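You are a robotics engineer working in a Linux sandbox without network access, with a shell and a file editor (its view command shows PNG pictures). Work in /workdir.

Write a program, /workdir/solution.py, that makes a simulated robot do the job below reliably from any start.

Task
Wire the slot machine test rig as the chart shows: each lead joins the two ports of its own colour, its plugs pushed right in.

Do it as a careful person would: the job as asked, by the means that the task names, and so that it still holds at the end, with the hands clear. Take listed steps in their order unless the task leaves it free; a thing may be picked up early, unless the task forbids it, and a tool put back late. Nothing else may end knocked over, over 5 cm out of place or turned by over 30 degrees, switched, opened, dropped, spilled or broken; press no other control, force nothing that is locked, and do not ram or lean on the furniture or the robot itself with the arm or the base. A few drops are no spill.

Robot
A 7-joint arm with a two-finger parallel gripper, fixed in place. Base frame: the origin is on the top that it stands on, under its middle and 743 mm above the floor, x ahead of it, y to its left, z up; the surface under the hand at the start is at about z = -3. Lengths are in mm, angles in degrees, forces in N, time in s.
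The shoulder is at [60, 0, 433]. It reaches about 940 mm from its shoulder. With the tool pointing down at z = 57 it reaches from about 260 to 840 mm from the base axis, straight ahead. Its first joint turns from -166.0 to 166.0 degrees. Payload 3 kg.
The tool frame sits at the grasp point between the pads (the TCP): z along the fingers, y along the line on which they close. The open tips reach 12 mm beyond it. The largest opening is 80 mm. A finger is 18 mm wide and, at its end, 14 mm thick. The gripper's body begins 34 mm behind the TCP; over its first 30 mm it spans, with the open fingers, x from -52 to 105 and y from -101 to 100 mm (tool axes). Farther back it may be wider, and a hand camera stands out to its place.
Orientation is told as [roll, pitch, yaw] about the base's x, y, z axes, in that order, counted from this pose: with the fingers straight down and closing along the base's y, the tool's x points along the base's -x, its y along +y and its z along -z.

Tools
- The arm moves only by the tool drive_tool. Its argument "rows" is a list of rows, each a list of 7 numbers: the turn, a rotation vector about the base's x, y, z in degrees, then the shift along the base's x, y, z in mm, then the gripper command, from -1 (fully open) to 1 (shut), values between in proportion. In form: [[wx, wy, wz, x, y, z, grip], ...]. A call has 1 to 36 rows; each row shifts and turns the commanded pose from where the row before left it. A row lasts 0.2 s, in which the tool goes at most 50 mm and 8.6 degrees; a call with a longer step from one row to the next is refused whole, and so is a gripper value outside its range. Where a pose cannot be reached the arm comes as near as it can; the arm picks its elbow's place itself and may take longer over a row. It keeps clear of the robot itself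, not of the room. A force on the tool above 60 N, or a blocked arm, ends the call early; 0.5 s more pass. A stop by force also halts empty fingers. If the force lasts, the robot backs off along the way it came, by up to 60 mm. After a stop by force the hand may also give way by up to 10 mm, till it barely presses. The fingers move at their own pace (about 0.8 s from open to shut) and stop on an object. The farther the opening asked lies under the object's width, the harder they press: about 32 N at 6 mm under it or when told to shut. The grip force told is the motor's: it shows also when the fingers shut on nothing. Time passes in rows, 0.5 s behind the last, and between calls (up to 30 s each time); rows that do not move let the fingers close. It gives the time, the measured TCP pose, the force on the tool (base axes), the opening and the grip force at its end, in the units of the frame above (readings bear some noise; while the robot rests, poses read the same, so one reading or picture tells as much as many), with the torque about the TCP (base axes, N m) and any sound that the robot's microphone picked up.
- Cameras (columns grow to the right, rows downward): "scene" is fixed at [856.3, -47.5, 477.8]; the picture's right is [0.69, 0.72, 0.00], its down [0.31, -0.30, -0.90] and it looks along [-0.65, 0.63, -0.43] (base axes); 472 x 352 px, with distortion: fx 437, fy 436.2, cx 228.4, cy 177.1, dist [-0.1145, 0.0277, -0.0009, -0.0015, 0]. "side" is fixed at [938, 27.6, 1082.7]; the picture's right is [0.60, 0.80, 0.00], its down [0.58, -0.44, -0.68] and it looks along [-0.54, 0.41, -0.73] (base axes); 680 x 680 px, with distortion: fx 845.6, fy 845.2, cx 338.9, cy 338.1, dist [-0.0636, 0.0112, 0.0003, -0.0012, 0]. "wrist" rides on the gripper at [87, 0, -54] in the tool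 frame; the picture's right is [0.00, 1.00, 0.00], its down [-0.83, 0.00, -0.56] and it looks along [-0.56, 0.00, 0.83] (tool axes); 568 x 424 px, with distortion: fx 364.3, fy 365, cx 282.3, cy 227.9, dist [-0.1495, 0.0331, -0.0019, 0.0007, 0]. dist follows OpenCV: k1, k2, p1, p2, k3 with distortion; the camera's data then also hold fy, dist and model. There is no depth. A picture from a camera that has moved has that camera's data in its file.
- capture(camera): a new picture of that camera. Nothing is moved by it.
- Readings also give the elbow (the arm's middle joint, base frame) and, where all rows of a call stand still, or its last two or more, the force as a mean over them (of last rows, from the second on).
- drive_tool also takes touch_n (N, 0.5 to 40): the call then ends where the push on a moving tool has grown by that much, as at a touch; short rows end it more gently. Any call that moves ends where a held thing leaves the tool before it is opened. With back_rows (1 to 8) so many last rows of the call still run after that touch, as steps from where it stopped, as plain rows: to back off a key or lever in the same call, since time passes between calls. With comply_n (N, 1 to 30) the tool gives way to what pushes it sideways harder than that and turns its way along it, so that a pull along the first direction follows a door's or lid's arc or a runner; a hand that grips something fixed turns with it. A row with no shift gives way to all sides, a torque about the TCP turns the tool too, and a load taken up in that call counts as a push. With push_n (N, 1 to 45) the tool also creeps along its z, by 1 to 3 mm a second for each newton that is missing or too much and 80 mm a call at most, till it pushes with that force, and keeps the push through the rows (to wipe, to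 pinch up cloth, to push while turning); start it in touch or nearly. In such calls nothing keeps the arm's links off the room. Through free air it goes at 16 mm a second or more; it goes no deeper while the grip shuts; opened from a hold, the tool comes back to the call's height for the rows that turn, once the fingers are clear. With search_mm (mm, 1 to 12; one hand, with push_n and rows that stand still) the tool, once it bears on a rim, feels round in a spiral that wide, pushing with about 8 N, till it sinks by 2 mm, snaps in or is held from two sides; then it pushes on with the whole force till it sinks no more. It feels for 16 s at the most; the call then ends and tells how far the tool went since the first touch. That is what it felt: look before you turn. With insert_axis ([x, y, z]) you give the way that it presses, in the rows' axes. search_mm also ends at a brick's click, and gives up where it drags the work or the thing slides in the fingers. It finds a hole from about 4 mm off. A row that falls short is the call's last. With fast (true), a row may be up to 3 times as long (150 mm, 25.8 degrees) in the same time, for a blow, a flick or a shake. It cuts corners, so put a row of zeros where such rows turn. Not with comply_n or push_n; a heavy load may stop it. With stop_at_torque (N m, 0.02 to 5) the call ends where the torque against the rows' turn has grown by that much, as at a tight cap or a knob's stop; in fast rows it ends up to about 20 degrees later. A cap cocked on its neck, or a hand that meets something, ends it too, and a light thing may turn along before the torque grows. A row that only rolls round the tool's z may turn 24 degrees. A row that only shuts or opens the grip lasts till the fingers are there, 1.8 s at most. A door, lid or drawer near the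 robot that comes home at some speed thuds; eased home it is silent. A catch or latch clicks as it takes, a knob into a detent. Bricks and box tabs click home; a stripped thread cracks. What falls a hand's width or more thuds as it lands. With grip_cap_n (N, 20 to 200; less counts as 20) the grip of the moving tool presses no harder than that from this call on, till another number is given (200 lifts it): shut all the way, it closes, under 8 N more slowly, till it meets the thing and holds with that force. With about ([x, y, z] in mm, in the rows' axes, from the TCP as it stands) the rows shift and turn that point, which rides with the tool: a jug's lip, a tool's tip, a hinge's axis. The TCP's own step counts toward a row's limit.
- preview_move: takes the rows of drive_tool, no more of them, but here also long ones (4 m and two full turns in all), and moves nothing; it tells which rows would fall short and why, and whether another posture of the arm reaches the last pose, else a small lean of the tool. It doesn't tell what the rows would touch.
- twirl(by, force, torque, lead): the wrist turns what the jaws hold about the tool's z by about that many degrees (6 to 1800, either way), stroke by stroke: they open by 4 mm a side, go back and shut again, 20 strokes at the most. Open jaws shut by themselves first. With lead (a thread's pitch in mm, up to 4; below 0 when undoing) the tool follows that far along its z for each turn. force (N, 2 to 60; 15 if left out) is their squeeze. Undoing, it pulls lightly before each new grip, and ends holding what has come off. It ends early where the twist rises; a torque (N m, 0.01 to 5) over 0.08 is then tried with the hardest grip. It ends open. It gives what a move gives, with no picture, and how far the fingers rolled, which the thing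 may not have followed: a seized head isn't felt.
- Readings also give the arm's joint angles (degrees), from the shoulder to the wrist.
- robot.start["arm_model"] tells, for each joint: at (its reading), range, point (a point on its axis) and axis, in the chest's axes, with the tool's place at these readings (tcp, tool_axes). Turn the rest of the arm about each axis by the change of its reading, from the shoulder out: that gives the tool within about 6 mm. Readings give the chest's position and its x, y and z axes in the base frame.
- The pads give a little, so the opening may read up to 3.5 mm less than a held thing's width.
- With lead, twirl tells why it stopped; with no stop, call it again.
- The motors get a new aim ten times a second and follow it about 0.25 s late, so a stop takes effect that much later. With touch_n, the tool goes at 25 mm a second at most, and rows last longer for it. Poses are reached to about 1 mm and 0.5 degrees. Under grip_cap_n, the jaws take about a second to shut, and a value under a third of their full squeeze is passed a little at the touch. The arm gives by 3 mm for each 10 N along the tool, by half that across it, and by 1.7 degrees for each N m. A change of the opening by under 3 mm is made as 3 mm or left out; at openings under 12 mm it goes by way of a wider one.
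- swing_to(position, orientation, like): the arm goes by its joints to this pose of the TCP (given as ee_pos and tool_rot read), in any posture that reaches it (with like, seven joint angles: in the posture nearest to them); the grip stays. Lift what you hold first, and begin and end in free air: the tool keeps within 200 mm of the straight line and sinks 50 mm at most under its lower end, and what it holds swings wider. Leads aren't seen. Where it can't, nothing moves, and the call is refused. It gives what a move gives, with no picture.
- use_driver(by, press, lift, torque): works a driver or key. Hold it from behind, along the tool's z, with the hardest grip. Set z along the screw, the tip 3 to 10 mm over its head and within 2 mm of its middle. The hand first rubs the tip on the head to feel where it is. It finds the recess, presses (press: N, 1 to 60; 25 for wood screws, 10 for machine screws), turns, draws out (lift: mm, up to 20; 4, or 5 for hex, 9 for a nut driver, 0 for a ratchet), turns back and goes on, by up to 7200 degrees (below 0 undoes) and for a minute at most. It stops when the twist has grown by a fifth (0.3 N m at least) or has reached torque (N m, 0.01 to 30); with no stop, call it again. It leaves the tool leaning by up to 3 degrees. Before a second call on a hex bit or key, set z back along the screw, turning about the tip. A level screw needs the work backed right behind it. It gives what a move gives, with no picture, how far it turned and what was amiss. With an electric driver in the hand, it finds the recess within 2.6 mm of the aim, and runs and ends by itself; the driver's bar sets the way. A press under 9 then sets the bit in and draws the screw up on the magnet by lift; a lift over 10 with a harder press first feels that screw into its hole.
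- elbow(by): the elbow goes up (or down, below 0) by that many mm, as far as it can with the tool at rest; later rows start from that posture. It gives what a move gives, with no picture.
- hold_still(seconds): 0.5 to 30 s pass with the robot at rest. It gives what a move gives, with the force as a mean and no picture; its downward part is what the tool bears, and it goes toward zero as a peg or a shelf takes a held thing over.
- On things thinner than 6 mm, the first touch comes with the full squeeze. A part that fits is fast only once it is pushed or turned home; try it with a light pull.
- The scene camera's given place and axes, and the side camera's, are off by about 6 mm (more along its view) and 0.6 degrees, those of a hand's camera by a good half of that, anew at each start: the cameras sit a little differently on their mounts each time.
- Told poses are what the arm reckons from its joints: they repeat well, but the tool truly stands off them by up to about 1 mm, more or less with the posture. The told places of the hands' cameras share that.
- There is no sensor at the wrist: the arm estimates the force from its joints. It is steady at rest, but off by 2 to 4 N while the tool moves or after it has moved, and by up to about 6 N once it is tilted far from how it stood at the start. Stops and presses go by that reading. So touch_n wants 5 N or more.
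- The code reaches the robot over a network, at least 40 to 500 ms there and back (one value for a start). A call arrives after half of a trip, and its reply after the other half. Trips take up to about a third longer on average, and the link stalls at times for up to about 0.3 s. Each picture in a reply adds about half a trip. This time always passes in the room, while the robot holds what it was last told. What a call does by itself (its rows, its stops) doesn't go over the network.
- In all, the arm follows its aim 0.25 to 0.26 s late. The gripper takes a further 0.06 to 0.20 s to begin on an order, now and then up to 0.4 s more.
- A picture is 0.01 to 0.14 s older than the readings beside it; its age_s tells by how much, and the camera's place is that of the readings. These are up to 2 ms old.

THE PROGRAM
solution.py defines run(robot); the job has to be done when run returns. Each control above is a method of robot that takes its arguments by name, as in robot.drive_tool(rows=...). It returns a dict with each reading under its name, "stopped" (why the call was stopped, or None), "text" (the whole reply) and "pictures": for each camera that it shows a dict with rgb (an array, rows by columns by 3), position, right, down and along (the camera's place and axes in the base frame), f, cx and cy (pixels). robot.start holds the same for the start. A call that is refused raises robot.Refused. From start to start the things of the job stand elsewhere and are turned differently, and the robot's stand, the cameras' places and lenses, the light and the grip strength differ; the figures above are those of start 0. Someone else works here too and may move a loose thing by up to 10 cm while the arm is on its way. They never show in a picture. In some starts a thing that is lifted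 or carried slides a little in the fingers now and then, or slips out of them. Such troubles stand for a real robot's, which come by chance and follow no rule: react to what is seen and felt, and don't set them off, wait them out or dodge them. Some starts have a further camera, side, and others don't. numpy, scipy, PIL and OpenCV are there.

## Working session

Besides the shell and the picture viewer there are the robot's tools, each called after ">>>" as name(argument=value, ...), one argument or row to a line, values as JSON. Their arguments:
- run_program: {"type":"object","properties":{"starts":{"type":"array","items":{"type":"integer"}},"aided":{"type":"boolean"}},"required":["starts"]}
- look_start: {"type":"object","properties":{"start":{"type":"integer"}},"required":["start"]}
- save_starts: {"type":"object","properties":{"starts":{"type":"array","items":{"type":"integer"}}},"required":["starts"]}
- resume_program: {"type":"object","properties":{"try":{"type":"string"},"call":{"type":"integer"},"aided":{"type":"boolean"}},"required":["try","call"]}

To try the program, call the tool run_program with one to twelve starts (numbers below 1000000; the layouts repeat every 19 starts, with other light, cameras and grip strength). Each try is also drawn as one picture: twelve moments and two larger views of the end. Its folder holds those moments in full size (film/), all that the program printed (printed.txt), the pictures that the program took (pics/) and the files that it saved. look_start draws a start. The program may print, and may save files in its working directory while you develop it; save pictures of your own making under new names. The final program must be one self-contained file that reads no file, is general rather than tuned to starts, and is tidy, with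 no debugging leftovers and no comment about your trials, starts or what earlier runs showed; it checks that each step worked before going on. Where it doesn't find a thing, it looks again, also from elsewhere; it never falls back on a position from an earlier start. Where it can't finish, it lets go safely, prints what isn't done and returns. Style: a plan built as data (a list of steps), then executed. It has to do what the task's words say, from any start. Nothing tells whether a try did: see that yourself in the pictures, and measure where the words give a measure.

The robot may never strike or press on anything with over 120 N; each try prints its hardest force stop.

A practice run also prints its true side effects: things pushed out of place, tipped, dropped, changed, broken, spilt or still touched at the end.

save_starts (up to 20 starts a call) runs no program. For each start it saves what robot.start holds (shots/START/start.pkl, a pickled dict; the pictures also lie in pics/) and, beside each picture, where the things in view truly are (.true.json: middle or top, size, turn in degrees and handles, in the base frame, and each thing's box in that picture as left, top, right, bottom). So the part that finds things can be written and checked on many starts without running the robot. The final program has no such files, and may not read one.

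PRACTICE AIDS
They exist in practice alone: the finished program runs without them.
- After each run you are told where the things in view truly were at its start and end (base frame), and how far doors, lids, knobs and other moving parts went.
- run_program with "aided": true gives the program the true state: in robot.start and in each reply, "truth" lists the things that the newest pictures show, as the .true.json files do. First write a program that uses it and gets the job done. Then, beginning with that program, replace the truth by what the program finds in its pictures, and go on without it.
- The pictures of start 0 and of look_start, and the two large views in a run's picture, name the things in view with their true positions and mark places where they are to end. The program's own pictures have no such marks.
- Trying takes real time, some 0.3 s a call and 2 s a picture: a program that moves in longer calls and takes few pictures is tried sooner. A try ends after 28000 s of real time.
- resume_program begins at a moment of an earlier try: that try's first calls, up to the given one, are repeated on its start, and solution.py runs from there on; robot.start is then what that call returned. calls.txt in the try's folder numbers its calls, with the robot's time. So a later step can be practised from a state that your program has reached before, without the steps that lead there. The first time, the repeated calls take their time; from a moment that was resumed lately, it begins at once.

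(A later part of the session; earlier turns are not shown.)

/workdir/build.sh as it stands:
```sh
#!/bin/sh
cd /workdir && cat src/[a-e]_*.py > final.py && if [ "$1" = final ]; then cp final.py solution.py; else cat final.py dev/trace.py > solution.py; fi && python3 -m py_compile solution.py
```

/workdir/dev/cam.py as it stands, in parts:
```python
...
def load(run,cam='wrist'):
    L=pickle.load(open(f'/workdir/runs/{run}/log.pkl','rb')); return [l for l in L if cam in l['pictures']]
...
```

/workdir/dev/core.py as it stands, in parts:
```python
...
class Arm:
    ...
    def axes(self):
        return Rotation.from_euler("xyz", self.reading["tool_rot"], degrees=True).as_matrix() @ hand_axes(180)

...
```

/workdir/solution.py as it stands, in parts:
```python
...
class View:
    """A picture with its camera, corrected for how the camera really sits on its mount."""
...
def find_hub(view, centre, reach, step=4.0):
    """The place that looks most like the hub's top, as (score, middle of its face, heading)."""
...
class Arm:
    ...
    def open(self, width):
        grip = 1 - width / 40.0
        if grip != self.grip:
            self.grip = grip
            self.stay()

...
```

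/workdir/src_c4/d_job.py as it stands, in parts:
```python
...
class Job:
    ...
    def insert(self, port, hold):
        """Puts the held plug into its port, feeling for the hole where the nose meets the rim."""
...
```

```bash
cd /workdir && sed -n 1,400p src/d_job.py
```

```text
# ---------------------------------------------------------------- the job

HOVER = 65.0      # the hand waits this far over a grasp
CARRY = 58.0      # a plug is carried this high over the table
STANDOFF = 6.0    # a nose is lined up this far off its port
SLACK = 1.1       # a plug that stands out farther is pushed again
SKEW = 3.0        # and so is one that is turned by more degrees
BITE = 1.7        # a nose that is this deep in its port bears the plug

# The stages of a push: the force, and how the plug is rocked about its own x, y and z.
ROCKS = [(0, -2.5, 0), (0, 0, 2), (0, 2.5, 0), (0, 0, -2), (3, -1, 0), (-3, -1, 0), (0, -5, 0), (0, 5, 0), (0, 0, 0)]
PUSHES = [(force, (0, 0, 0)) for force in (10, 16, 22, 26, 28, 32, 36, 40, 43, 46, 48)]
PUSHES += [(50, rock) for rock in ROCKS for _ in range(2)]


class Job:
    """What is known about the rig and the leads, and the steps that the plan is made of."""

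    def __init__(self, robot):
        self.robot, self.arm = robot, Arm(robot)
        self.rig = None
        self.loose = {colour: [] for colour in COLOURS}    # the plugs on the table, as last seen
        self.measured = set()    # ports that have been sighted
        self.cleared = set()     # ports before which no plug is to be laid
        self.entered = set()     # ports that a plug has been left in
        self.filled = set()      # ports that have a plug now
        self.home = {}           # ports whose plug is right in, with its depth as seen
        self.checked = set()     # those of them that were seen after anything was last handled
        self.skews = {}          # how far their plugs were seen to be turned
        self.failed = []         # grasps that came to nothing, with the plug's colour
        self.attempts = dict.fromkeys(PORTS, 0)
        self.grasp, self.width = GRASPS[0], 0.0
        self.bite = BITE
        self.topples = 0
        self.rolls = itertools.cycle((4, 0, -4, 0))

    # ---- getting about

    def fixtures(self, but=None):
        plugs = [Plug(port[0], self.rig.seat(port)) for port in self.filled if port != but]
        return self.rig.boxes() + [box for plug in plugs for box in plug_boxes(plug)]

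    def travel(self, *poses):
        """Goes through free air."""
        if self.arm.move(*poses) or self.arm.off(poses[-1]) > 12:
            raise Setback("the hand did not get to where it was sent")

    def rise(self, height):
        """Lifts the hand gently until no part of it is lower than a height over the table."""
        lack = self.rig.table + height - self.arm.pose.apply(np.r_[PALM, fingers(self.arm.width)])[:, 2].min()
        if lack > 3:
            self.arm.move(self.arm.pose + lack * UP, step=5, touch_n=20)

    def glance(self, colour):
        """A view of a plug on the table from where the hand is, which may be over a device."""
        view = View(self.arm.picture(), self.rig.mount)
        if self.rig.local(view.eye)[1] > 0:
            view.blank(colour, self.rig.boxes()[1:])
        return view

    def look(self, poses):
        """Takes a picture from the first of these poses that is reachable and clear."""
        boxes = self.fixtures()
        for pose, reachable in zip(poses, self.arm.reachable(poses)):
            if reachable and clearance(pose, boxes) > 15 and self.arm.allows(pose):
                self.travel(pose)
                return self.arm.picture()
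        raise Setback("there is no place to look from")

    # ---- the rig

    def find_rig(self):
        """Finds the hub roughly in the fixed cameras and goes to see it; failing that, looks where they point.

        The hand goes round the base in a wide arc, so that the elbow does not swing back toward a wall.
        """
        arm, pictures = self.arm, self.robot.start["pictures"]
        base = arm.shoulder * [1, 1, 0]
        views = [View(pictures[name]) for name in ("scene", "side") if name in pictures]
        aims = [view.eye - view.axes[2] * view.eye[2] / view.axes[2, 2] for view in views]
        spots = [find_hub(view, aim, 600)[1] for view, aim in zip(views, aims)]
        for spot in spots + aims + [arm.pose.pos * [1, 1, 0]]:
            first, last = bearing(arm.pose.pos - base), bearing(spot - base)
            arc = np.linspace(first, last, int(abs(last - first) / 25) + 2)[:-1]
            radius = np.clip(np.linalg.norm(spot - base), 430, 560)
            self.travel(*[Pose(base + 470 * flat(angle) + 330 * UP, arm.pose.axes) for angle in arc],
                        viewpoint(base + radius * flat(last), hand_axes(last + 180, 30), 430, 30))
            score, front, heading = find_hub(View(arm.picture()), spot, 350)
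            if score > 0.4 and self.confirm_rig(front, heading):
                return
            self.rig = None
        raise Setback("the rig was not found")

    def confirm_rig(self, front, heading):
        self.rig = Rig(front, heading)
        above = self.rig.station
        if not self.arm.reachable([above])[0]:
            return False
        self.travel(above)
        picture = self.look([viewpoint(self.rig.point(0, 20, 50), hand_axes(heading, lean), 300, 25)
                             for lean in (40, 30, 20)])
        self.rig = Rig(*find_hub(View(picture), self.rig.point(0, 50, 0), 220, 2.0)[1:])
        if sum(self.rig.sight(picture, colour, "tab", (16, 12)) for colour in COLOURS) < 3:
            self.travel(above)
            return False
        self.rig.solve()
        return True

    def measure_hub(self, swing, lean, distance, angle):
        """Sights the hub's marks from one more side, which also shows how the camera sits."""
        axes = [hand_axes(self.rig.heading + swing * share, lean) for share in (1, 0.6, 0.3, 0)]
        picture = self.look([viewpoint(self.rig.point(0, 0, 45), a, distance, angle) for a in axes])
        for colour in COLOURS:
            self.rig.sight(picture, colour, "tab", (12, 8))
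            if lean > 30 and self.rig.sight(picture, colour, "hub", (12, 8)):
                self.measured.add((colour, "hub"))
        self.rig.solve()

    def measure_port(self, port):
        """Finds a port's field and hole, looking again from elsewhere if need be."""
        side = np.sign(PORTS[port])
        views = [viewpoint(self.rig.mark(*port), hand_axes(self.rig.heading - side * swing, lean), distance, 12)
                 for swing in (0, 20, 40, 60) for lean in (55, 45) for distance in (200, 250)]
        for skip, reach in ((0, (14, 10)), (3, (25, 14)), (6, (40, 14)), (9, (40, 14))):
            if self.rig.sight(self.look(views[skip:]), *port, reach):
                self.rig.solve()
                self.measured.add(port)
                return
        raise Setback("the port was not found")

    # ---- the leads

    def look_down(self, spot, distance, slant=0.0, rolls=(0, 10, 20, 30, 40)):
        """A view of a spot from above; where that is out of reach, from farther back along the row."""
        rig = self.rig
        far = -np.sign((spot - self.arm.shoulder) @ rig.along)
        poses = [viewpoint(spot, hand_axes(rig.heading + swing, lean + slant, far * roll), distance, lean)
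                 for swing in (0, 25 * far) for roll in rolls for lean in (30, 20, 40)]
        return View(self.look(poses), rig.mount)

    def survey(self, spot, distance, slant=0.0):
        return Overview(self.look_down(spot, distance, slant), self.rig, self.fixtures()[1:])

    def overlook(self, spot, distance, slant=0.0):
        """Looks at the table round a spot, and notes the plugs that lie there."""
        overview = self.survey(spot, distance, slant)
        for colour, fresh in overview.plugs.items():
            unseen = [plug for plug in self.loose[colour]
                      if not overview.lookup(overview.seen, plug.pose.apply(SIGNS * [35, 25, 0])).all()
                      and all(np.linalg.norm(plug.pose.pos - other.pose.pos) > 25 for other in fresh)]
            self.loose[colour] = (fresh + unseen)[:self.free_ends(colour)]
        return overview

    def all_but(self, plug):
        return [other for plugs in self.loose.values() for other in plugs if other is not plug]

    def anchors(self, colour):
        """The places where a lead is plugged in."""
        return [self.rig.seat(port).pos for port in self.filled if port[0] == colour]

    def free_ends(self, colour):
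        return 2 - len(self.anchors(colour))

    def scan(self, u):
        self.overlook(self.rig.point(u, -100, 0), 330)

    def choose_plug(self, port):
        """Of a lead's loose plugs, the one whose end of the cable lies toward a port."""
        colour, kind = port
        outward = np.sign(PORTS[colour, "unit"]) * (1 if kind == "unit" else -1)
        return max(self.loose[colour], key=lambda plug: outward * self.rig.local(plug.pose.apply([-60, 0, 0]))[0])

    def locate(self, port):
        """Gives the plug for a port as it lies now, with an overview of its surroundings."""
        colour = port[0]
        middle = (PORTS[colour, "hub"] + PORTS[colour, "unit"]) / 2
        places = [(PORTS[port], -100, 330, 0), (middle, -110, 380, 0), (PORTS[colour, "hub"], -130, 300, 15),
                  (PORTS[colour, "unit"], -130, 300, 15), (middle, -170, 260, -10), (-middle, -110, 380, 0)]
        for u, n, distance, slant in places:
            if len(self.loose[colour]) < self.free_ends(colour):
                self.overlook(self.rig.point(u, n, 0), distance, slant)
            if len(self.loose[colour]) == self.free_ends(colour):
                break
        if not self.loose[colour]:
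            self.uncover(port)
        for _ in range(3):
            if not self.loose[colour]:
                break
            spot = self.choose_plug(port).pose.pos
            overview = self.overlook(spot, 250)
            if self.loose[colour]:
                plug = self.choose_plug(port)
                if any(plug is fresh for fresh in overview.plugs[colour]) and np.linalg.norm(plug.pose.pos - spot) < 70:
                    return plug, overview
        raise Setback("the plug was not found")

    # ---- choosing a grasp

    def reaching(self, grasps, *poses):
        """The grasps with which the arm reaches a plug in all of these poses."""
        for pose in poses:
            if grasps:
                grasps = list(itertools.compress(grasps, self.arm.reachable([pose @ grasp.hold for grasp in grasps])))
        return grasps

    def grasps_at(self, plug, overview, grasps=GRASPS):
        """The grasps that take a plug where it is, each with a mark for the cables in its way, the best first."""
        rig, fixtures = self.rig, self.fixtures()
        neighbours = [box for other in self.all_but(plug) for box in plug_boxes(other)]
        own = Box(plug.pose, (-50, -13, -50), (21, 13, 50)).distance(overview.level(plug.pose.pos[2] + 3)) < 0
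        cables = {colour: mask & ~(own & (colour == plug.colour)) for colour, mask in overview.covered.items()}
        lying = np.any(list(cables.values()), 0)
        raised = np.zeros_like(lying)
        for port in self.filled:
            raised |= cables[port[0]] & (np.linalg.norm(overview.grid - rig.seat(port).pos, axis=-1) < 100)
        marks = {}
        for grasp in self.reaching(grasps, plug.pose, plug.pose + HOVER * UP):
            hand = plug.pose @ grasp.hold
            if (clearance(hand, fixtures, grasp.gape) < 3 or clearance(hand, neighbours, grasp.gape) < 1
                    or hand.apply(PALM)[:, 2].min() < rig.table + 8):
                continue
            points = hand.apply(np.r_[PALM, fingers(grasp.gape)])
            tips = points[points[:, 2] < rig.table + 5]
            passing = points[points[:, 2] < rig.table + PORT_HEIGHT] * [1, 1, 0] + (rig.table + PORT_HEIGHT - 4) * UP
            across = plug.pose.apply(skin((grasp.along - 8, -6, 9), (grasp.along + 12, 6, 9), 2))
            marks[grasp] = (3 * overview.lookup(lying, tips).any() + 15 * overview.lookup(raised, passing).any()
                            + 8 * overview.lookup(overview.others(plug.colour), across).any()
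                            + 4 * self.failed.count((plug.colour, grasp)))
        return dict(sorted(marks.items(), key=lambda item: item[0].cost + item[1]))

    def grasps_into(self, port):
        """The grasps that can push a plug into a port, the best first."""
        seat, fixtures = self.rig.seat(port), self.fixtures(port)
        grasps = self.reaching([grasp for grasp in GRASPS if grasp.firm], self.approach(port), seat, seat + 30 * UP)
        return [grasp for grasp in grasps if clearance(seat @ grasp.hold, fixtures) > 2]

    def rear_grasps(self, port):
        """The grasps by the strain relief. For a remote port, the fingers have to point away from the robot."""
        side = self.remote(port) * self.outward(port) @ self.rig.along
        return [grasp for grasp in REAR_GRASPS if grasp.roll * side <= 0]

    def way(self, start, goal):
        """The poses through which a plug is carried, up to the one over its goal."""
        poses = [Pose([*pose.pos[:2], self.rig.table + CARRY], pose.axes) for pose in (start, goal)]
        nearness = self.rig.local(start.pos)[1] + 55
        if nearness > 0:
            poses.insert(1, poses[0] + -nearness * self.rig.inward)
        return poses

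    def first_allowed(self, plug, grasps, goal, *onward):
        for grasp in grasps[:8]:
            poses = [plug.pose + HOVER * UP, plug.pose, *self.way(plug.pose, goal), goal, *onward]
            if self.arm.allows(*[pose @ grasp.hold for pose in poses]):
                return grasp
        return None

    def approach(self, port):
        """The pose of a plug whose nose stands just off a port."""
        return self.rig.seat(port) + -(NOSES[port[0]][0] + STANDOFF + self.slid()) * self.rig.inward

    def clear_spots(self, plug, port):
        """Poses, well off the table's edge, from which a plug is easy to take to its port, the best first."""
        rig = self.rig
        start = rig.local(plug.pose.pos)[0]
        middle = start + np.clip(PORTS[port] - start, -150, 150)
        overview = self.survey(rig.point(middle, -100, 0), 330)
        taken = overview.others(plug.colour) | ~overview.seen
        others = [other.pose.pos for other in self.all_but(plug)]
        others += [self.perch(other) for other in self.cleared - self.filled if self.remote(other)]
        mates = [rig.local(other.pose.pos)[0] for other in self.loose[plug.colour] if other is not plug]
        anchors = self.anchors(plug.colour)
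        leashes = [np.linalg.norm([plug.pose.pos, rig.seat(port).pos] - end, axis=1).max() + 10 for end in anchors]
        patch = plane(np.zeros(3), flat(0), flat(90), 36, 34, 3)
        rated = []
        for u, n in itertools.product(middle + np.arange(-180, 181, 15), range(-155, -60, 15)):
            pose = Pose(rig.point(u, n, BODY[2] / 2), turn(UP, rig.heading))
            if any(np.linalg.norm(pose.pos - anchor) > leash for anchor, leash in zip(anchors, leashes)):
                continue
            if all(np.linalg.norm(pose.pos - other) > 52 for other in others):
                cost = 1500 * overview.lookup(taken, pose.apply(patch)).mean()
                cost += 120 * sum(rig.overhang(other, pose.pos) for other in self.cleared - {port})
                cost += sum(max(80 - (u - mate) * np.sign(start - mate), 0) for mate in mates)
                cost += abs(n + 85) / 2 + max(-115 - n, 0) * (1 if anchors else 4)
                rated.append((cost + np.linalg.norm(pose.pos - plug.pose.pos) / 3 + abs(u - PORTS[port]) / 4, pose))
        return [pose for _, pose in sorted(rated, key=lambda pair: pair[0])]

    def plan_shift(self, plug, port, grasps):
        """A grasp and a clear spot to lay a plug on, from where the best grasp can take it to its port."""
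        fixtures, entering = self.fixtures(), self.grasps_into(port)
        spots = self.clear_spots(plug, port) if entering and grasps else []
        if not spots:
            return None, None
        outward = [spot + 28 * flat(bearing(spot.pos - self.arm.shoulder)) for spot in spots]
        handy = self.arm.reachable([spot @ entering[0].hold for spot in spots + outward]).reshape(2, -1).all(0)
        for spot in list(itertools.compress(spots, handy))[:12]:
            fitting = [grasp for grasp in self.reaching(list(grasps)[:150], spot)
                       if clearance(spot @ grasp.hold, fixtures) > 6]
            grasp = self.first_allowed(plug, fitting, spot)
            if grasp:
                return grasp, spot
        return None, None

    # ---- handling a plug

    def take(self, pose, grasp):
        """Comes down on a plug from above and closes the fingers on it."""
        arm, hand, landing = self.arm, pose @ grasp.closing, pose @ grasp.landing
        self.checked.clear()
        arm.move(pose @ grasp.entry, landing, step=4, touch_n=8)
        if arm.pose.pos[2] > landing.pos[2] + 3:
            raise Setback("something is in the fingers' way")
        if not np.allclose(landing.pos, hand.pos):
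            arm.move(landing, step=5, touch_n=10)
            arm.grip = 1 - (grasp.gape - 4) / 40
            arm.move(hand + 0.4 * (landing.pos - hand.pos) * UP)
        arm.grip, arm.squeeze = 1.0, grasp.squeeze
        arm.move(hand)
        arm.stay()
        self.grasp, self.width = grasp, arm.width
        if not 0.7 * grasp.span - 2.2 < arm.width < grasp.span + 5:
            raise Setback("the fingers did not close on the plug alone")

    def pick(self, plug, grasp):
        """Takes a loose plug, after a last look from close by. Gives the hand's pose in the plug's axes."""
        arm, colour = self.arm, plug.colour
        arm.open(grasp.gape)
        self.travel(plug.pose @ grasp.hold + HOVER * UP)
        view = self.glance(colour)
        pose = fit_raised([plug.view, view], colour, plug.pose)
        if pose is None:
            score, pose = fit_lying(view, colour, [plug.pose])
            if score < 0.45 or np.linalg.norm(pose.pos - plug.pose.pos) > 7:
                self.failed.append((colour, grasp))
                raise Setback("the plug is not where it was seen")
        fitted = grasp._replace(lean=grasp.lean + round(pose.pitch))
        try:
            self.take(pose, fitted)
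        except Setback:
            self.failed.append((colour, grasp))
            raise
        found = pose.inverse.apply(arm.pose.pos)
        hold = Pose([found[0], fitted.hold.pos[1], found[2]], fitted.hold.axes)
        score, pose = fit_plug([self.glance(colour)], colour, arm.pose @ hold.inverse, TAKEN)
        return Pose([pose.inverse.apply(arm.pose.pos)[0], *hold.pos[1:]], hold.axes) if score > 0.5 else hold

    def carry(self, hold, *poses):
        """Takes the held plug through poses, and stops where it catches or slips out."""
        if self.arm.move(*[pose @ hold for pose in poses], step=5, pace=4, touch_n=14) or self.arm.width < 3:
            raise Setback("the plug caught on something or slipped out")
        if self.arm.off(poses[-1] @ hold) > 8:
            raise Setback("the plug did not get to where it was sent")

    def lay(self, hold, spot, slack):
        """Lays the held plug down, going a little past the spot first to slacken its cable."""
        start = self.arm.pose @ hold.inverse
        way = self.way(start, spot)
        beyond = way[-1] + np.clip(0.5 * (spot.pos - start.pos) @ self.rig.along, -slack, slack) * self.rig.along
        self.carry(hold, *way, *([beyond, way[-1]] if self.arm.reachable([beyond @ hold])[0] else []))
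        if self.arm.width < BODY[2] + 2:
            self.topple(hold, way[-1])
        else:
            self.carry(hold, spot + 20 * UP)
            self.arm.move(spot @ hold + UP, step=3, touch_n=7)
        self.let_go()

    def topple(self, hold, above):
        """Rolls a plug that is held on its side, so that it comes to lie flat: one way, or else next time the other."""
        self.topples += 1
        for roll in either_way(50 * (-1) ** self.topples):
            rolled = above.nudged(np.r_[0, 0, 2, roll, 0, 0])
            if clearance(rolled @ hold, self.fixtures(), 44) > 3 and self.arm.reachable([rolled @ hold])[0]:
                self.carry(hold, rolled)
                self.arm.open(44)
                self.arm.move(above @ hold, touch_n=14)
                return
        raise Setback("there is no room to turn the plug over")

    def let_go(self):
        """Opens and lifts the hand. Its cable may wedge a plug between the fingers, so they open wider on the way."""
        arm = self.arm
        if arm.grip == 1:
            arm.squeeze = FIRM
            arm.open(max(GAPE, arm.width + 7))
            arm.move(arm.pose + 10 * UP, step=5, touch_n=20)
            arm.open(44)
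        self.rise(HOVER)

    def check_hold(self, port, hold, trust):
        """Sees over a port how the plug really sits in the fingers. Gives the hand's pose in the plug's axes."""
        arm, grasp, tip = self.arm, self.grasp, np.array([BODY[0] / 2 + NOSES[port[0]][0], 0, 0])
        above = self.approach(port) + (CARRY - PORT_HEIGHT) * UP
        for aside in (0, 45):
            self.carry(hold, above + -aside * self.outward(port))
            expected = self.held(hold)
            score, pose = fit_plug([View(arm.picture(), self.rig.mount)], port[0], expected, grasp.freedom)
            if score > 0.5:
                change = expected.inverse @ pose
                _, y, z = change.apply(tip) if grasp.taper else change.pos
```

```bash
cd /workdir && sed -n 400,771p src/d_job.py
```

```text
                _, y, z = change.apply(tip) if grasp.taper else change.pos
                if np.hypot(y, z) > (10 if grasp.taper else 3.5):
                    raise Setback("the plug has slid in the fingers")
                spin = rotation_between(np.eye(3), change.axes) * [0, 1, 1] * bool(grasp.taper)
                change = ORIGIN.nudged(np.r_[0, y, trust * z * (abs(z) > 1.3), spin], tip[0])
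                hold = change.inverse @ hold
                break
        if aside:
            self.carry(hold, above)
        return hold

    def slid(self):
        """How far the fingers have slid back along a strain relief, which tapers."""
        return self.grasp.taper * max(self.width - self.arm.width - 0.1, 0)

    def held(self, hold):
        """The pose of the held plug."""
        return self.arm.pose @ (hold + [-self.slid(), 0, 0]).inverse

    def lack(self, port, hold):
        """How far the held plug is from being right in."""
        return -self.rig.seat(port).inverse.apply(self.held(hold).pos)[0]

    def thrust(self):
        return -self.arm.force @ self.rig.inward

    def bear(self, port, hold, force, rock=(0, 0, 0)):
        """One step toward a force along a plug in its port. Gives why it was stopped, or None.

        The arm yields under a load, so the hand is kept straight by its readings and gives way sideways.
        A round strain relief leaves the plug's roll open, so the hand rolls to and fro when such a plug resists.
        """
        arm, inward, thrust = self.arm, self.rig.inward, self.thrust()
        straight = self.rig.seat(port).nudged(np.r_[0, 0, 0, rock]) @ hold
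        if self.grasp.taper and thrust > 14 and "snap" not in arm.sounds and self.lack(port, hold) > 2:
            rolled = self.rig.seat(port).nudged(np.r_[0, 0, 0, next(self.rolls), rock[1:]]) @ hold
            straight = rolled if arm.allows(rolled + -self.lack(port, hold) * inward) else straight
        spin = np.clip(0.8 * rotation_between(arm.pose.axes, straight.axes), -4.5, 4.5)
        shift = np.clip(0.35 * (force - thrust), -3, 4) * inward + 0.09 * (arm.force + thrust * inward)
        return arm.strain(spin, shift + np.cross(np.radians(spin), arm.pose.pos - self.rig.mark(*port)))

    def ease(self, port, hold, bite):
        """Eases a plug's nose so far into a port. Gives whether it went in or stood on the rim."""
        for _ in range(30):
            depth, thrust = NOSES[port[0]][0] - self.lack(port, hold), self.thrust()
            if depth > bite or thrust > (21 if depth < -0.5 else 38) or self.bear(port, hold, 1.15 * thrust + 3):
                break
        self.arm.relax()
        return depth > bite

    def enter(self, port, hold, bite=BITE):
        """Sets the held plug's nose into a port, feeling for the hole where it meets the rim. Gives the true hold."""
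        arm, inward, nose = self.arm, self.rig.inward, NOSES[port[0]][0]
        self.carry(hold, *self.way(arm.pose @ hold.inverse, self.approach(port))[:-1])
        for search, trust in ((0, 1), (3, 0), (5, 0.5)):
            seen = self.check_hold(port, hold, trust)
            self.carry(seen, self.approach(port))
            arm.move(self.approach(port) @ seen + 3 * inward)
            arm.sounds = ""
            if search:
                arm.stay(2, push_n=10, search_mm=search, insert_axis=inward.tolist())
            else:
                arm.move(self.approach(port) @ seen + (STANDOFF + 1) * inward, step=1.5, touch_n=8)
            if self.ease(port, seen, bite):
                self.entered.add(port)
                self.filled.add(port)
                return seen
            arm.move(arm.pose + -(nose + STANDOFF - self.lack(port, seen)) * inward, step=4)
        raise Setback("the plug did not go in")

    def push(self, port, hold):
        """Pushes ever harder till the plug snaps in, rocking it if it binds, and lets go."""
        arm = self.arm
        for force, rock in PUSHES:
            if self.bear(port, hold, force, rock):
                break
            lack, snapped = self.lack(port, hold), "snap" in arm.sounds
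            tip = self.held(hold).apply([BODY[0] / 2 + lack, 0, 0])
            astray = np.linalg.norm(tip - self.rig.mark(*port)) > 6
            pressed = self.thrust() > 21 if snapped else self.thrust() > 40 and lack < 1
            if astray or pressed or lack < (-3 if snapped or self.grasp.taper else -0.5):
                break
        arm.relax()
        self.let_go()

    def pull(self, port, hold):
        """Draws the held plug out of a port along its own length."""
        arm = self.arm
        out = NOSES[port[0]][0] + STANDOFF - self.lack(port, hold) + (5 if self.grasp.taper else 20)
        stuck = arm.move(arm.pose + -out * self.held(hold).axes[:, 0], step=5, touch_n=20 if self.grasp.taper else 40)
        if stuck or arm.width < 0.65 * self.grasp.span:
            self.bite = max(self.bite - 0.5, 0.7)
            raise Setback("the plug did not come out")
        self.carry(hold, self.approach(port))

    def take_at(self, port, pose, grasps, goal):
        """Takes the plug in a port so that it can be put into a goal. Gives the hand's pose in its axes."""
        fixtures = self.fixtures(port)
        for margin, grasp in itertools.product((10, 6, 2), grasps):
            places = (pose + HOVER * UP, pose, self.approach(goal) + margin * self.outward(goal), self.rig.seat(goal))
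            hands = [place @ grasp.hold for place in places]
            if min(clearance(hand, fixtures, grasp.gape) for hand in hands) > 2 and self.arm.allows(*hands):
                self.arm.open(grasp.gape)
                self.travel(hands[0])
                self.take(pose, grasp)
                self.arm.sounds = ""
                return grasp.hold
        raise Setback("the plug cannot be reached")

    def inspect(self, port):
        """Looks down along a port's face, and from aside at a plug that stands out. Gives its pose, or None."""
        if port not in self.entered:
            return None
        colour, seat, front = port[0], self.rig.seat(port), BODY[0] / 2
        mouth, spot = seat + front * self.rig.inward, seat.pos + 7 * self.rig.inward
        guesses = [seat] + [seat.nudged(np.r_[-6, 0, 0, 0, 0, yaw], front) for yaw in (0, 14, -14)]
        least = np.clip(self.home.pop(port, -0.5), -0.5, 0.3) - SLACK
        for distance, slant in ((200, 0), (240, 5), (280, 0)):
            views = [self.look_down(spot, distance, slant)]
            score, pose = best_fit(views, colour, guesses, PLUGGED)
            x, y, _ = mouth.inverse.apply(pose.apply([front, 0, 0]))
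            if score < 0.36 or abs(y) > 6 or not -4 < -x < NOSES[colour][0] + 3:
                continue
            self.skews[port] = abs(wrap(pose.heading - seat.heading))
            if x > -3 and self.skews[port] < 12:
                self.filled.add(port)
                if x > least:
                    self.home[port] = x
                return seat + min(x, 0) * self.rig.inward
            views.append(self.look_down(spot, distance, slant, (38, 45, 52)))
            drooping = [pose.nudged(np.r_[0, 0, 0, 0, droop, 0], front - x) for droop in (0, -12)]
            score, pose = best_fit(views, colour, drooping, HANGING)
            x, y, z = pose.inverse.apply(mouth.pos)
            if score > 0.42 and np.hypot(y, z) < 5:
                self.filled.add(port)
                _, pitch, yaw = rotation_between(np.eye(3), (mouth.inverse @ pose).axes)
                return mouth.nudged(np.r_[0, 0, 0, 0, pitch, yaw]) @ (ORIGIN + [-x, 0, 0])
        self.filled.discard(port)
        return None

    def recover(self):
        """Lays down whatever is held, off the faces and within easy reach, lifts the hand and rights the wrist."""
        arm, rig = self.arm, self.rig
        if rig is None:
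            return
        plugged = any(np.linalg.norm(rig.seat(port).apply([-12, 0, 5]) - arm.pose.pos) < 24 for port in self.filled)
        lowest = arm.pose.apply(fingers(arm.width))[:, 2].min() - rig.table
        if arm.grip == 1 and arm.width > 3 and lowest > 10 and not plugged:
            back = arm.pose + -max(rig.local(arm.pose.pos)[1] + 100, 0) * rig.inward + (2 - lowest) * UP
            far = np.sign((back.pos - arm.shoulder) @ rig.along) * rig.along
            spots = [back + -shift * far for shift in (0, -30, 30, -60, 60, 90, 120, 150, 180)]
            handy = arm.reachable([Pose(spot.pos + 25 * far, hand_axes(rig.heading)) for spot in spots])
            spot = spots[int((handy & arm.reachable(spots)).argmax())]
            way = [pose + (lowest - 2) * UP for pose in (back, spot)]
            arm.move(*way[not arm.reachable(way)[0]:], step=5, touch_n=20)
            arm.move(spot, step=4, touch_n=8)
        self.let_go()
        if arm.overturned:
            self.rise(200)
            arm.swing(rig.station)

    # ---- wiring

    def plan_direct(self, plug, port, overview, grasps, choosy):
        """A grasp that takes a plug straight to its port. While choosy, only a good one, of a plug that lies free."""
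        entering = self.grasps_into(port)
        usable = set(entering)
        if choosy:
            footprint = plug.pose.apply(skin((-29, -11, 0), (24, 11, 0), 2))
            if not entering or overview.lookup(overview.others(plug.colour), footprint).sum() > 4:
                return None
            best = entering[0]
            usable = {grasp for grasp in entering if grasp.cost < best.cost + 3.2
                      and grasp in grasps and grasps[grasp] < min(grasps.values()) + 5}
        fitting = [grasp for grasp in grasps if grasp in usable]
        return self.first_allowed(plug, fitting, self.approach(port), self.rig.seat(port))

    def shift(self, plug, port, grasps):
        """Lays a plug on a clear spot. Gives whether there was a way to do so."""
        grasp, spot = self.plan_shift(plug, port, grasps)
        if grasp:
            hold = self.pick(plug, grasp)
            self.note(plug, spot)
            self.lay(hold, spot, 70 if self.free_ends(plug.colour) == 2 else 20)
        return bool(grasp)

    def note(self, plug, *poses):
        """Notes where a plug will lie from now on, if anywhere."""
        rest = [other for other in self.loose[plug.colour] if other is not plug]
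        self.loose[plug.colour] = rest + [Plug(plug.colour, pose) for pose in poses]

    def tug(self, port, course, overview):
        """Draws a port's loose plug into the open by its cable, whose course is given from that end on.

        The cable is lifted before it is let go, so that it falls clear and does not spring up round a finger.
        """
        rig, arm, colour = self.rig, self.arm, port[0]
        start = rig.local(course[0])[0]
        u = np.clip(start + np.clip(PORTS[port] - start, -60, 60), -230, 230)
        options = []
        for k in range(3, min(len(course) - 3, 50)):
            place = [*course[k - 1:k + 2, :2].mean(0), rig.table + BODY[2] / 2]
            piece = Plug(colour, Pose(place, turn(UP, bearing(course[k - 2] - course[k + 2]))))
            bend = abs(wrap(bearing(course[k + 3] - course[k]) - bearing(course[k] - course[k - 3])))
            if overview.lookup(overview.covered[colour], course[k - 1:k + 2]).sum() > 1:
                marks = self.grasps_at(piece, overview, CABLE_GRASPS)
                options += [(k / 3 + bend / 4 + 2 * marks[grasp] + grasp.cost, k, piece, grasp) for grasp in marks]
        for _, k, piece, grasp in sorted(options, key=lambda option: option[0])[:20]:
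            heading = piece.pose.heading + np.clip(wrap(rig.heading - piece.pose.heading), -45, 45)
            place = rig.point(u, max(-110 - 7 * k, -200), BODY[2] / 2)
            for anchor in self.anchors(colour):
                leash = (np.linalg.norm(piece.pose.pos - anchor) + 15) / np.linalg.norm(place - anchor)
                place[:2] = (anchor + min(leash, 1) * (place - anchor))[:2]
            spot = Pose(place, turn(UP, heading))
            if self.first_allowed(piece, [grasp], spot):
                arm.open(grasp.gape)
                self.travel(piece.pose @ grasp.hold + HOVER * UP)
                self.loose[colour] = []
                self.take(piece.pose, grasp)
                arm.move(*[pose @ grasp.hold + 12 * UP for pose in (piece.pose, spot)], step=5, pace=4, touch_n=10)
                arm.move(arm.pose + 30 * UP, step=5, touch_n=10)
                arm.open(grasp.gape)
                return self.rise(HOVER)
        raise Setback("the cable cannot be taken")

    def uncover(self, port):
        """Follows a lead from its other end, and draws out a port's hidden plug."""
        colour = port[0]
        overview = self.survey(self.rig.point((PORTS[colour, "hub"] + PORTS[colour, "unit"]) / 2, -110, 0), 380)
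        for other in self.filled:
            course = overview.trace(Plug(colour, self.rig.seat(other)))[-5:15:-1] if other[0] == colour else []
            if len(course):
                self.tug(port, course, overview)

    def make_room(self, port):
        """Moves aside the loose plugs that would be hard to get at once a port has its plug.

        The lead of a remote port will have both ends at the hub for a while; it is drawn off the table's edge for that.
        """
        def in_the_way(plug):
            place = plug.pose.pos
            at_edge = plug.colour == port[0] and self.rig.local(place)[1] < -110
            underneath = np.linalg.norm(place - self.perch(port)) < 28
            return self.rig.overhang(port, place) > 0.6 or ((at_edge or underneath) and self.remote(port))

        self.cleared.add(port)
        for other in PORTS:
            waiting = other != port and other not in self.filled and self.loose[other[0]]
            if waiting and in_the_way(self.choose_plug(other)):
                plug, overview = self.locate(other)
                if in_the_way(plug):
                    self.shift(plug, other, self.grasps_at(plug, overview))

    def fetch(self, owner, port):
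        """Takes up one port's loose plug so that it can go into a port, by way of a clear spot where it lies badly."""
        self.attempts[owner] += 1
        stubborn, tipped = self.attempts[owner] % 3 == 0, False
        for moves in range(5):
            plug, overview = self.locate(owner)
            grasps = {} if stubborn else self.grasps_at(plug, overview)
            grasp = None if tipped else self.plan_direct(plug, port, overview, grasps, moves < 2)
            stubborn = tipped = False
            if grasp is None and self.shift(plug, port, grasps):
                continue
            grasp = grasp or self.plan_direct(plug, port, overview, grasps, False)
            if grasp is None:
                self.tug(owner, overview.trace(plug), overview)
                continue
            hold = self.pick(plug, grasp)
            tipped = not BODY[1] - 2.5 < self.arm.width < BODY[1] + 1.5
            if not tipped:
                self.note(plug)
                return hold
            self.failed.append((plug.colour, grasp))
            self.let_go()
        raise Setback("the plug cannot be taken where it lies")

    def remote(self, port):
        """Whether only a rolled hand reaches a port. Its plug is then given that hold in the hub's port."""
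        firm = [grasp for grasp in GRASPS if grasp.firm]
        return port[1] == "unit" and not self.reaching(firm, self.approach(port) + 8 * self.outward(port))

    def perch(self, port):
        """The spot on the table over which a remote port's plug hangs in the hub."""
        return self.rig.point(PORTS[port[0], "hub"], -32, BODY[2] / 2)

    def regrip(self, port):
        """Hangs a remote port's plug loosely into the hub and takes it from there with a rolled hand. Gives that hold.

        The plug is first carried past the hub's port, so that its cable comes to trail straight behind it.
        The hand starts from the opposite roll with the elbow up, so that the wrist bends back and does not turn over.
        """
        hub = (port[0], "hub")
        pose = self.inspect(hub)
        if pose is None:
            hold = self.fetch(port, hub)
            beyond = self.approach(hub) + -90 * self.outward(port) + -30 * self.rig.inward
            self.carry(hold, *self.way(self.arm.pose @ hold.inverse, beyond))
        else:
            hold = self.take_at(hub, pose, self.grasps_into(hub)[:12], hub)
            self.pull(hub, hold)
        for _ in range(3):
            seen = self.enter(hub, hold, self.bite)
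            if "snap" not in self.arm.sounds:
                break
            self.pull(hub, seen)
            self.bite = max(self.bite - 0.5, 0.3)
        else:
            raise Setback("the plug would not hang loosely")
        self.let_go()
        pose = self.inspect(hub)
        if pose is None:
            self.bite += 0.7
            raise Setback("the plug fell out")
        self.travel(self.rig.seat(hub) @ RearGrasp(14 * self.outward(port) @ self.rig.along, 0).hold + HOVER * UP)
        self.arm.raise_elbow()
        hold = self.take_at(hub, pose, self.rear_grasps(port), port)
        self.pull(hub, hold)
        self.entered.discard(hub)
        self.filled.discard(hub)
        return hold

    def connect(self, port):
        """Sees to it that a port has its plug, right in."""
        if port in self.checked:
            return
        for unmeasured in {port, (port[0], "hub")} - self.measured:
            self.measure_port(unmeasured)
        pose = self.inspect(port)
        if pose is None:
            hold = self.regrip(port) if self.remote(port) else self.fetch(port, port)
            self.push(port, self.enter(port, hold))
            pose = self.inspect(port)
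        if pose is not None and port not in self.home:
            self.push(port, self.take_at(port, pose, self.rear_grasps(port), port))
            self.inspect(port)
        if port not in self.home:
            raise Setback("the plug is not right in")
        self.checked.add(port)

    def straighten(self, port):
        """Pushes a plug once more if its cable has drawn it askew in its port."""
        if port in self.home and self.skews[port] > SKEW:
            self.push(port, self.take_at(port, self.rig.seat(port), self.rear_grasps(port), port))

    def withdraw(self):
        self.let_go()
        self.rise(150)

    def port_order(self):
        """The empty ports in an order that keeps the wired leads out of the way of the plugs that are still loose."""
        ports = [port for port in PORTS if port not in self.filled]
        places = {port: self.choose_plug(port).pose.pos for port in ports if self.loose[port[0]]}
        remote = list(filter(self.remote, ports))

        @functools.cache
        def trouble(first, later):
            if later in remote or later not in places:
                return 100.0 * (later in remote)
            u, n, _ = self.rig.local(places[later])
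            left, right = sorted((PORTS[first[0], "hub"], PORTS[first[0], "unit"]))
            fenced = first[0] != later[0] and left - 25 < u < right + 25 and n > -160
            return 10 * self.rig.overhang(first, places[later]) + fenced * 200 / (right - left) + (right - left) / 1000

        def troubles(order):
            return sum(itertools.starmap(trouble, itertools.combinations(order, 2)))

        return min(itertools.permutations(ports), key=troubles)

    def outward(self, port):
        """The way along the row that leads away from the robot at a port."""
        return np.sign((self.rig.seat(port).pos - self.arm.shoulder) @ self.rig.along) * self.rig.along
```

```bash
cd /workdir && ./build.sh final >/dev/null; ls shots | tr '\n' ' '; cat > /tmp/fh.py <<'E'
import sys, pickle, json, glob
sys.path.insert(0,'/workdir')
import solution as S, numpy as np
for s in sys.argv[1:]:
    st=pickle.load(open(f'/workdir/shots/{s}/start.pkl','rb'))
    tr=[f for f in glob.glob(f'/workdir/shots/{s}/pics/*.true.json')]
    hub=None
    for f in tr:
        d=json.load(open(f))
        for t in (d if isinstance(d,list) else d.get('things',[])):
            if 'hub' in str(t.get('name','')).lower() or 'board' in str(t.get('name','')).lower(): hub=t
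    out=[]
    for name in ('scene','side','wrist'):
        if name in st['pictures']:
            v=S.View(st['pictures'][name]); aim=v.eye-v.axes[2]*v.eye[2]/v.axes[2,2]
            sc,fr,h=S.find_hub(v,aim,600)
            out.append(f"{name} {sc:.2f} {np.round(fr[:2])} {h:.0f} aim {np.round(aim[:2])}")
    print(s, np.round(st['ee_pos']), ' | '.join(out))
E
python3 /tmp/fh.py 190009; head -c 1200 shots/190009/pics/*scene*.true.json
```

```text
0 1 10 11 12 13 14 15 16 17 18 190009 2 3 4 5 6 7 8 9 190009 [ 307. -342.  300.] scene 0.44 [280.  97.] 162 aim [ 367. -406.] | side 0.88 [ 416. -308.] 438 aim [ 471. -355.] | wrist 0.86 [ 418. -310.] 438 aim [ 460. -341.]
{"time_s": 0.0, "things": [{"name": "red lead", "centre": [191.0, -471.0, -1.0], "corners": [[337.0, -487.0, 6.0], [89.0, -324.0, 6.0], [80.0, -385.0, 0.0], [290.0, -549.0, -5.0]], "top_z": 6.0, "box": [141, 203, 243, 236]}, {"name": "red plug", "centre": [341.0, -461.0, 6.0], "size": [19.0, 14.0, 56.0], "yaw": -9.0, "tilt": 90, "foot_top_z": [-2.0, 13.0], "box": [229, 189, 239, 204]}, {"name": "red plug", "centre": [92.0, -298.0, 6.0], "size": [19.0, 14.0, 56.0], "yaw": -6.0, "tilt": 90, "foot_top_z": [-2.0, 13.0], "box": [133, 191, 143, 207]}, {"name": "yellow lead", "centre": [209.0, -428.0, 1.0], "corners": [[264.0, -433.0, 6.0], [204.0, -355.0, 6.0], [174.0, -403.0, 0.0], [229.0, -473.0, 0.0]], "top_z": 6.0, "box": [176, 194, 211, 221]}, {"name": "yellow plug", "centre": [273.0, -407.0, 6.0], "size": [19.0, 14.0, 59.0], "yaw": -20.0, "tilt": 90, "foot_top_z": [-2.0, 13.0], "box": [202, 185, 211, 203]}, {"name": "yellow plug", "centre": [221.0, -333.0, 6.0], "size": [19.0, 14.0, 59.0], "yaw": -38.0, "tilt": 90, "foot_top_z": [-2.0, 13.0], "box": [176, 175, 183, 194]}, {"name": "green lead", "centre": [544.0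, -494.0, 1.0], "corners": [[570.0, -506.0, 0.0], [598.0, -448.0, 6.0], 
```

>>> save_starts(
  starts=[950000,950001,950002,950003,950004,950005,950006,950007,950008,950009,950010,950011,950012,950013,950014,950015,950016,950017,950018],
)

```text
shots/950000: start.pkl, pics/000_scene.true.json, pics/000_wrist.true.json, pics/000_side.true.json
shots/950001: start.pkl, pics/000_scene.true.json, pics/000_wrist.true.json, pics/000_side.true.json
shots/950002: start.pkl, pics/000_scene.true.json, pics/000_wrist.true.json, pics/000_side.true.json
shots/950003: start.pkl, pics/000_scene.true.json, pics/000_wrist.true.json, pics/000_side.true.json
shots/950004: start.pkl, pics/000_scene.true.json, pics/000_wrist.true.json, pics/000_side.true.json
shots/950005: start.pkl, pics/000_scene.true.json, pics/000_wrist.true.json, pics/000_side.true.json
shots/950006: start.pkl, pics/000_scene.true.json, pics/000_wrist.true.json, pics/000_side.true.json
shots/950007: start.pkl, pics/000_scene.true.json, pics/000_wrist.true.json, pics/000_side.true.json
shots/950008: start.pkl, pics/000_scene.true.json, pics/000_wrist.true.json, pics/000_side.true.json
shots/950009: start.pkl, pics/000_scene.true.json, pics/000_wrist.true.json, pics/000_side.true.json
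shots/950010: start.pkl, pics/000_scene.true.json, pics/000_wrist.true.json, pics/000_side.true.json
shots/950011: start.pkl, pics/000_scene.true.json, pics/000_wrist.true.json, pics/000_side.true.json
shots/950012: start.pkl, pics/000_scene.true.json, pics/000_wrist.true.json, pics/000_side.true.json
shots/950013: start.pkl, pics/000_scene.true.json, pics/000_wrist.true.json, pics/000_side.true.json
shots/950014: start.pkl, pics/000_scene.true.json, pics/000_wrist.true.json, pics/000_side.true.json
shots/950015: start.pkl, pics/000_scene.true.json, pics/000_wrist.true.json, pics/000_side.true.json
shots/950016: start.pkl, pics/000_scene.true.json, pics/000_wrist.true.json, pics/000_side.true.json
shots/950017: start.pkl, pics/000_scene.true.json, pics/000_wrist.true.json, pics/000_side.true.json
shots/950018: start.pkl, pics/000_scene.true.json, pics/000_wrist.true.json, pics/000_side.true.json
```

```bash
cd /workdir && python3 - <<'E'
import json
d=json.load(open('/workdir/shots/190009/pics/000_side.true.json'))
print([t['name'] for t in d['things']])
E
ls shots/190009/pics
```

```text
['red lead', 'red plug', 'red plug', 'yellow lead', 'yellow plug', 'yellow plug', 'green lead', 'green plug', 'green plug', 'blue lead', 'blue plug', 'blue plug', 'wiring chart']
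000_scene.json
000_scene.png
000_scene.true.json
000_side.json
000_side.png
000_side.true.json
000_wrist.json
000_wrist.png
000_wrist.true.json
```

```bash
cd /workdir && nproc; for k in $(seq 0 18); do echo $k; echo $((950000+k)); done | xargs -P 8 -n 2 python3 /tmp/fh.py | sed 's/aim \[[^]]*\]//g' | sort -n | cut -c1-200
```

```text
2
0 [230. 427. 259.] scene 0.60 [157. 447.] 194  | side 0.63 [110. 472.] 194  | wrist 0.41 [212. 502.] 230 
1 [472. 114. 288.] scene 0.89 [501. -98.] 102  | side 0.92 [ 513. -105.] 102  | wrist 0.73 [499. -92.] 102 
2 [ 177. -506.  272.] scene 0.87 [ 508. -196.] 90  | side 0.94 [ 508. -201.] 90  | wrist 0.68 [ 502. -208.] 90 
3 [ 330. -400.  272.] scene 0.62 [ 374. -324.] 438  | side 0.63 [ 398. -308.] 438  | wrist 0.76 [ 392. -313.] 438 
4 [ 131. -448.  354.] scene 0.83 [ 448. -257.] 446  | side 0.86 [ 464. -247.] 446  | wrist 0.44 [372. -56.] 266 
5 [496.  85. 335.] scene 0.84 [ 494. -194.] 94  | side 0.86 [ 494. -188.] 90  | wrist 0.69 [ 494. -185.] 94 
6 [399. 257. 254.] scene 0.56 [318. 268.] 278  | side 0.76 [313. 266.] 278  | wrist 0.38 [572.  82.] 102 
7 [440. -45. 325.] scene 0.74 [ 410. -184.] 98  | side 0.74 [ 412. -164.] 98  | wrist 0.64 [ 414. -177.] 94 
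8 [  22. -501.  322.] scene 0.57 [ 372. -293.] 442  | side 0.84 [ 409. -277.] 442  | wrist 0.38 [  32. -325.] 202 
9 [ 227. -438.  286.] scene 0.55 [ 411. -310.] 442  | side 0.89 [ 414. -307.] 438  | wrist 0.71 [ 419. -302.] 438 
10 [ 277. -398.  329.] scene 0.68 [ 477. -147.] 102  | side 0.75 [ 488. -135.] 102  | wrist 0.80 [ 483. -148.] 102 
11 [ 320. -328.  281.] scene 0.63 [ 427. -225.] 94  | side 0.94 [ 460. -189.] 94  | wrist 0.90 [ 454. -194.] 94 
12 [ 138. -435.  260.] scene 0.83 [ 485. -208.] 94  | side 0.85 [ 477. -192.] 94  | wrist 0.43 [ 387. -256.] 122 
13 [ 80. 478. 253.] scene 0.66 [265. 451.] 170  | side 0.88 [266. 438.] 170  | wrist 0.81 [264. 442.] 170 
14 [317. 420. 255.] scene 0.50 [260. 387.] 174  | side 0.70 [253. 414.] 174  | wrist 0.27 [371. 394.] 146 
15 [ 500. -252.  250.] scene 0.48 [ 438. -231.] 90  | side 0.84 [ 426. -236.] 90  | wrist 0.29 [ 442. -237.] 446 
16 [ 202. -398.  282.] scene 0.86 [ 438. -245.] 446  | side 0.85 [ 448. -239.] 446  | wrist 0.34 [ 303. -477.] 314 
17 [ 398. -298.  338.] scene 0.60 [ 472. -243.] 90  | side 0.82 [ 478. -231.] 90  | wrist 0.76 [ 473. -235.] 90 
18 [ 494. -246.  311.] scene 0.60 [ 430. -266.] 446  | side 0.74 [ 445. -269.] 446  | wrist 0.37 [ 455. -264.] 90 
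950000 [357. 328. 267.] scene 0.78 [ 99. 474.] 194  | side 0.93 [130. 473.] 194  | wrist 0.33 [684. 136.] 94 
950001 [432. -14. 323.] scene 0.73 [504. -99.] 102  | side 0.87 [508. -96.] 102  | wrist 0.87 [ 509. -104.] 102 
950002 [ 182. -470.  257.] scene 0.66 [ 481. -229.] 90  | side 0.91 [ 515. -209.] 90  | wrist 0.35 [ 147. -347.] 94 
950003 [466. -34. 310.] scene 0.68 [ 401. -303.] 438  | side 0.79 [ 405. -312.] 438  | wrist 0.51 [673. -69.] 98 
950004 [479. -78. 325.] scene 0.87 [ 462. -250.] 446  | side 0.85 [ 448. -268.] 446  | wrist 0.77 [ 456. -250.] 446 
950005 [ 165. -432.  347.] scene 0.85 [ 494. -192.] 94  | side 0.81 [ 494. -187.] 94  | wrist 0.43 [ 488. -194.] 94 
950006 [369. 338. 293.] scene 0.47 [608. -47.] 378  | side 0.78 [309. 275.] 278  | wrist 0.48 [303. 271.] 282 
950007 [ 410. -166.  358.] scene 0.40 [  75. -312.] 222  | side 0.87 [ 417. -179.] 98  | wrist 0.53 [ 409. -179.] 98 
950008 [ 238. -423.  281.] scene 0.89 [ 417. -284.] 442  | side 0.87 [ 400. -279.] 442  | wrist 0.78 [ 396. -277.] 442 
950009 [ 318. -299.  291.] scene 0.55 [ 441. -300.] 438  | side 0.87 [ 413. -301.] 438  | wrist 0.87 [ 409. -304.] 438 
950010 [ 337. -314.  317.] scene 0.69 [ 468. -140.] 102  | side 0.83 [ 492. -144.] 102  | wrist 0.75 [ 484. -144.] 102 
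950011 [ 435. -213.  288.] scene 0.64 [ 446. -180.] 94  | side 0.74 [ 465. -200.] 94  | wrist 0.77 [ 453. -187.] 94 
950012 [ 212. -437.  321.] scene 0.79 [ 485. -201.] 94  | side 0.93 [ 491. -206.] 94  | wrist 0.49 [ 473. -203.] 94 
950013 [432. 100. 353.] scene 0.36 [-330.  861.] 430  | side 0.94 [270. 444.] 170  | wrist 0.36 [ 614. -155.] 366 
950014 [214. 427. 343.] scene 0.50 [-241.  779.] 198  | side 0.76 [257. 418.] 174  | wrist 0.68 [252. 422.] 174 
950015 [ 221. -346.  353.] scene 0.58 [ 437. -215.] 446  | side 0.89 [ 430. -239.] 90  | wrist 0.84 [ 430. -242.] 90 
950016 [ 210. -348.  347.] scene 0.78 [ 443. -258.] 90  | side 0.87 [ 455. -251.] 446  | wrist 0.77 [ 429. -244.] 446 
950017 [ 163. -374.  339.] scene 0.74 [ 468. -242.] 90  | side 0.86 [ 479. -229.] 90  | wrist 0.84 [ 474. -232.] 90 
950018 [ 252. -377.  358.] scene 0.87 [ 455. -264.] 446  | side 0.86 [ 453. -256.] 446  | wrist 0.88 [ 451. -266.] 446 
```

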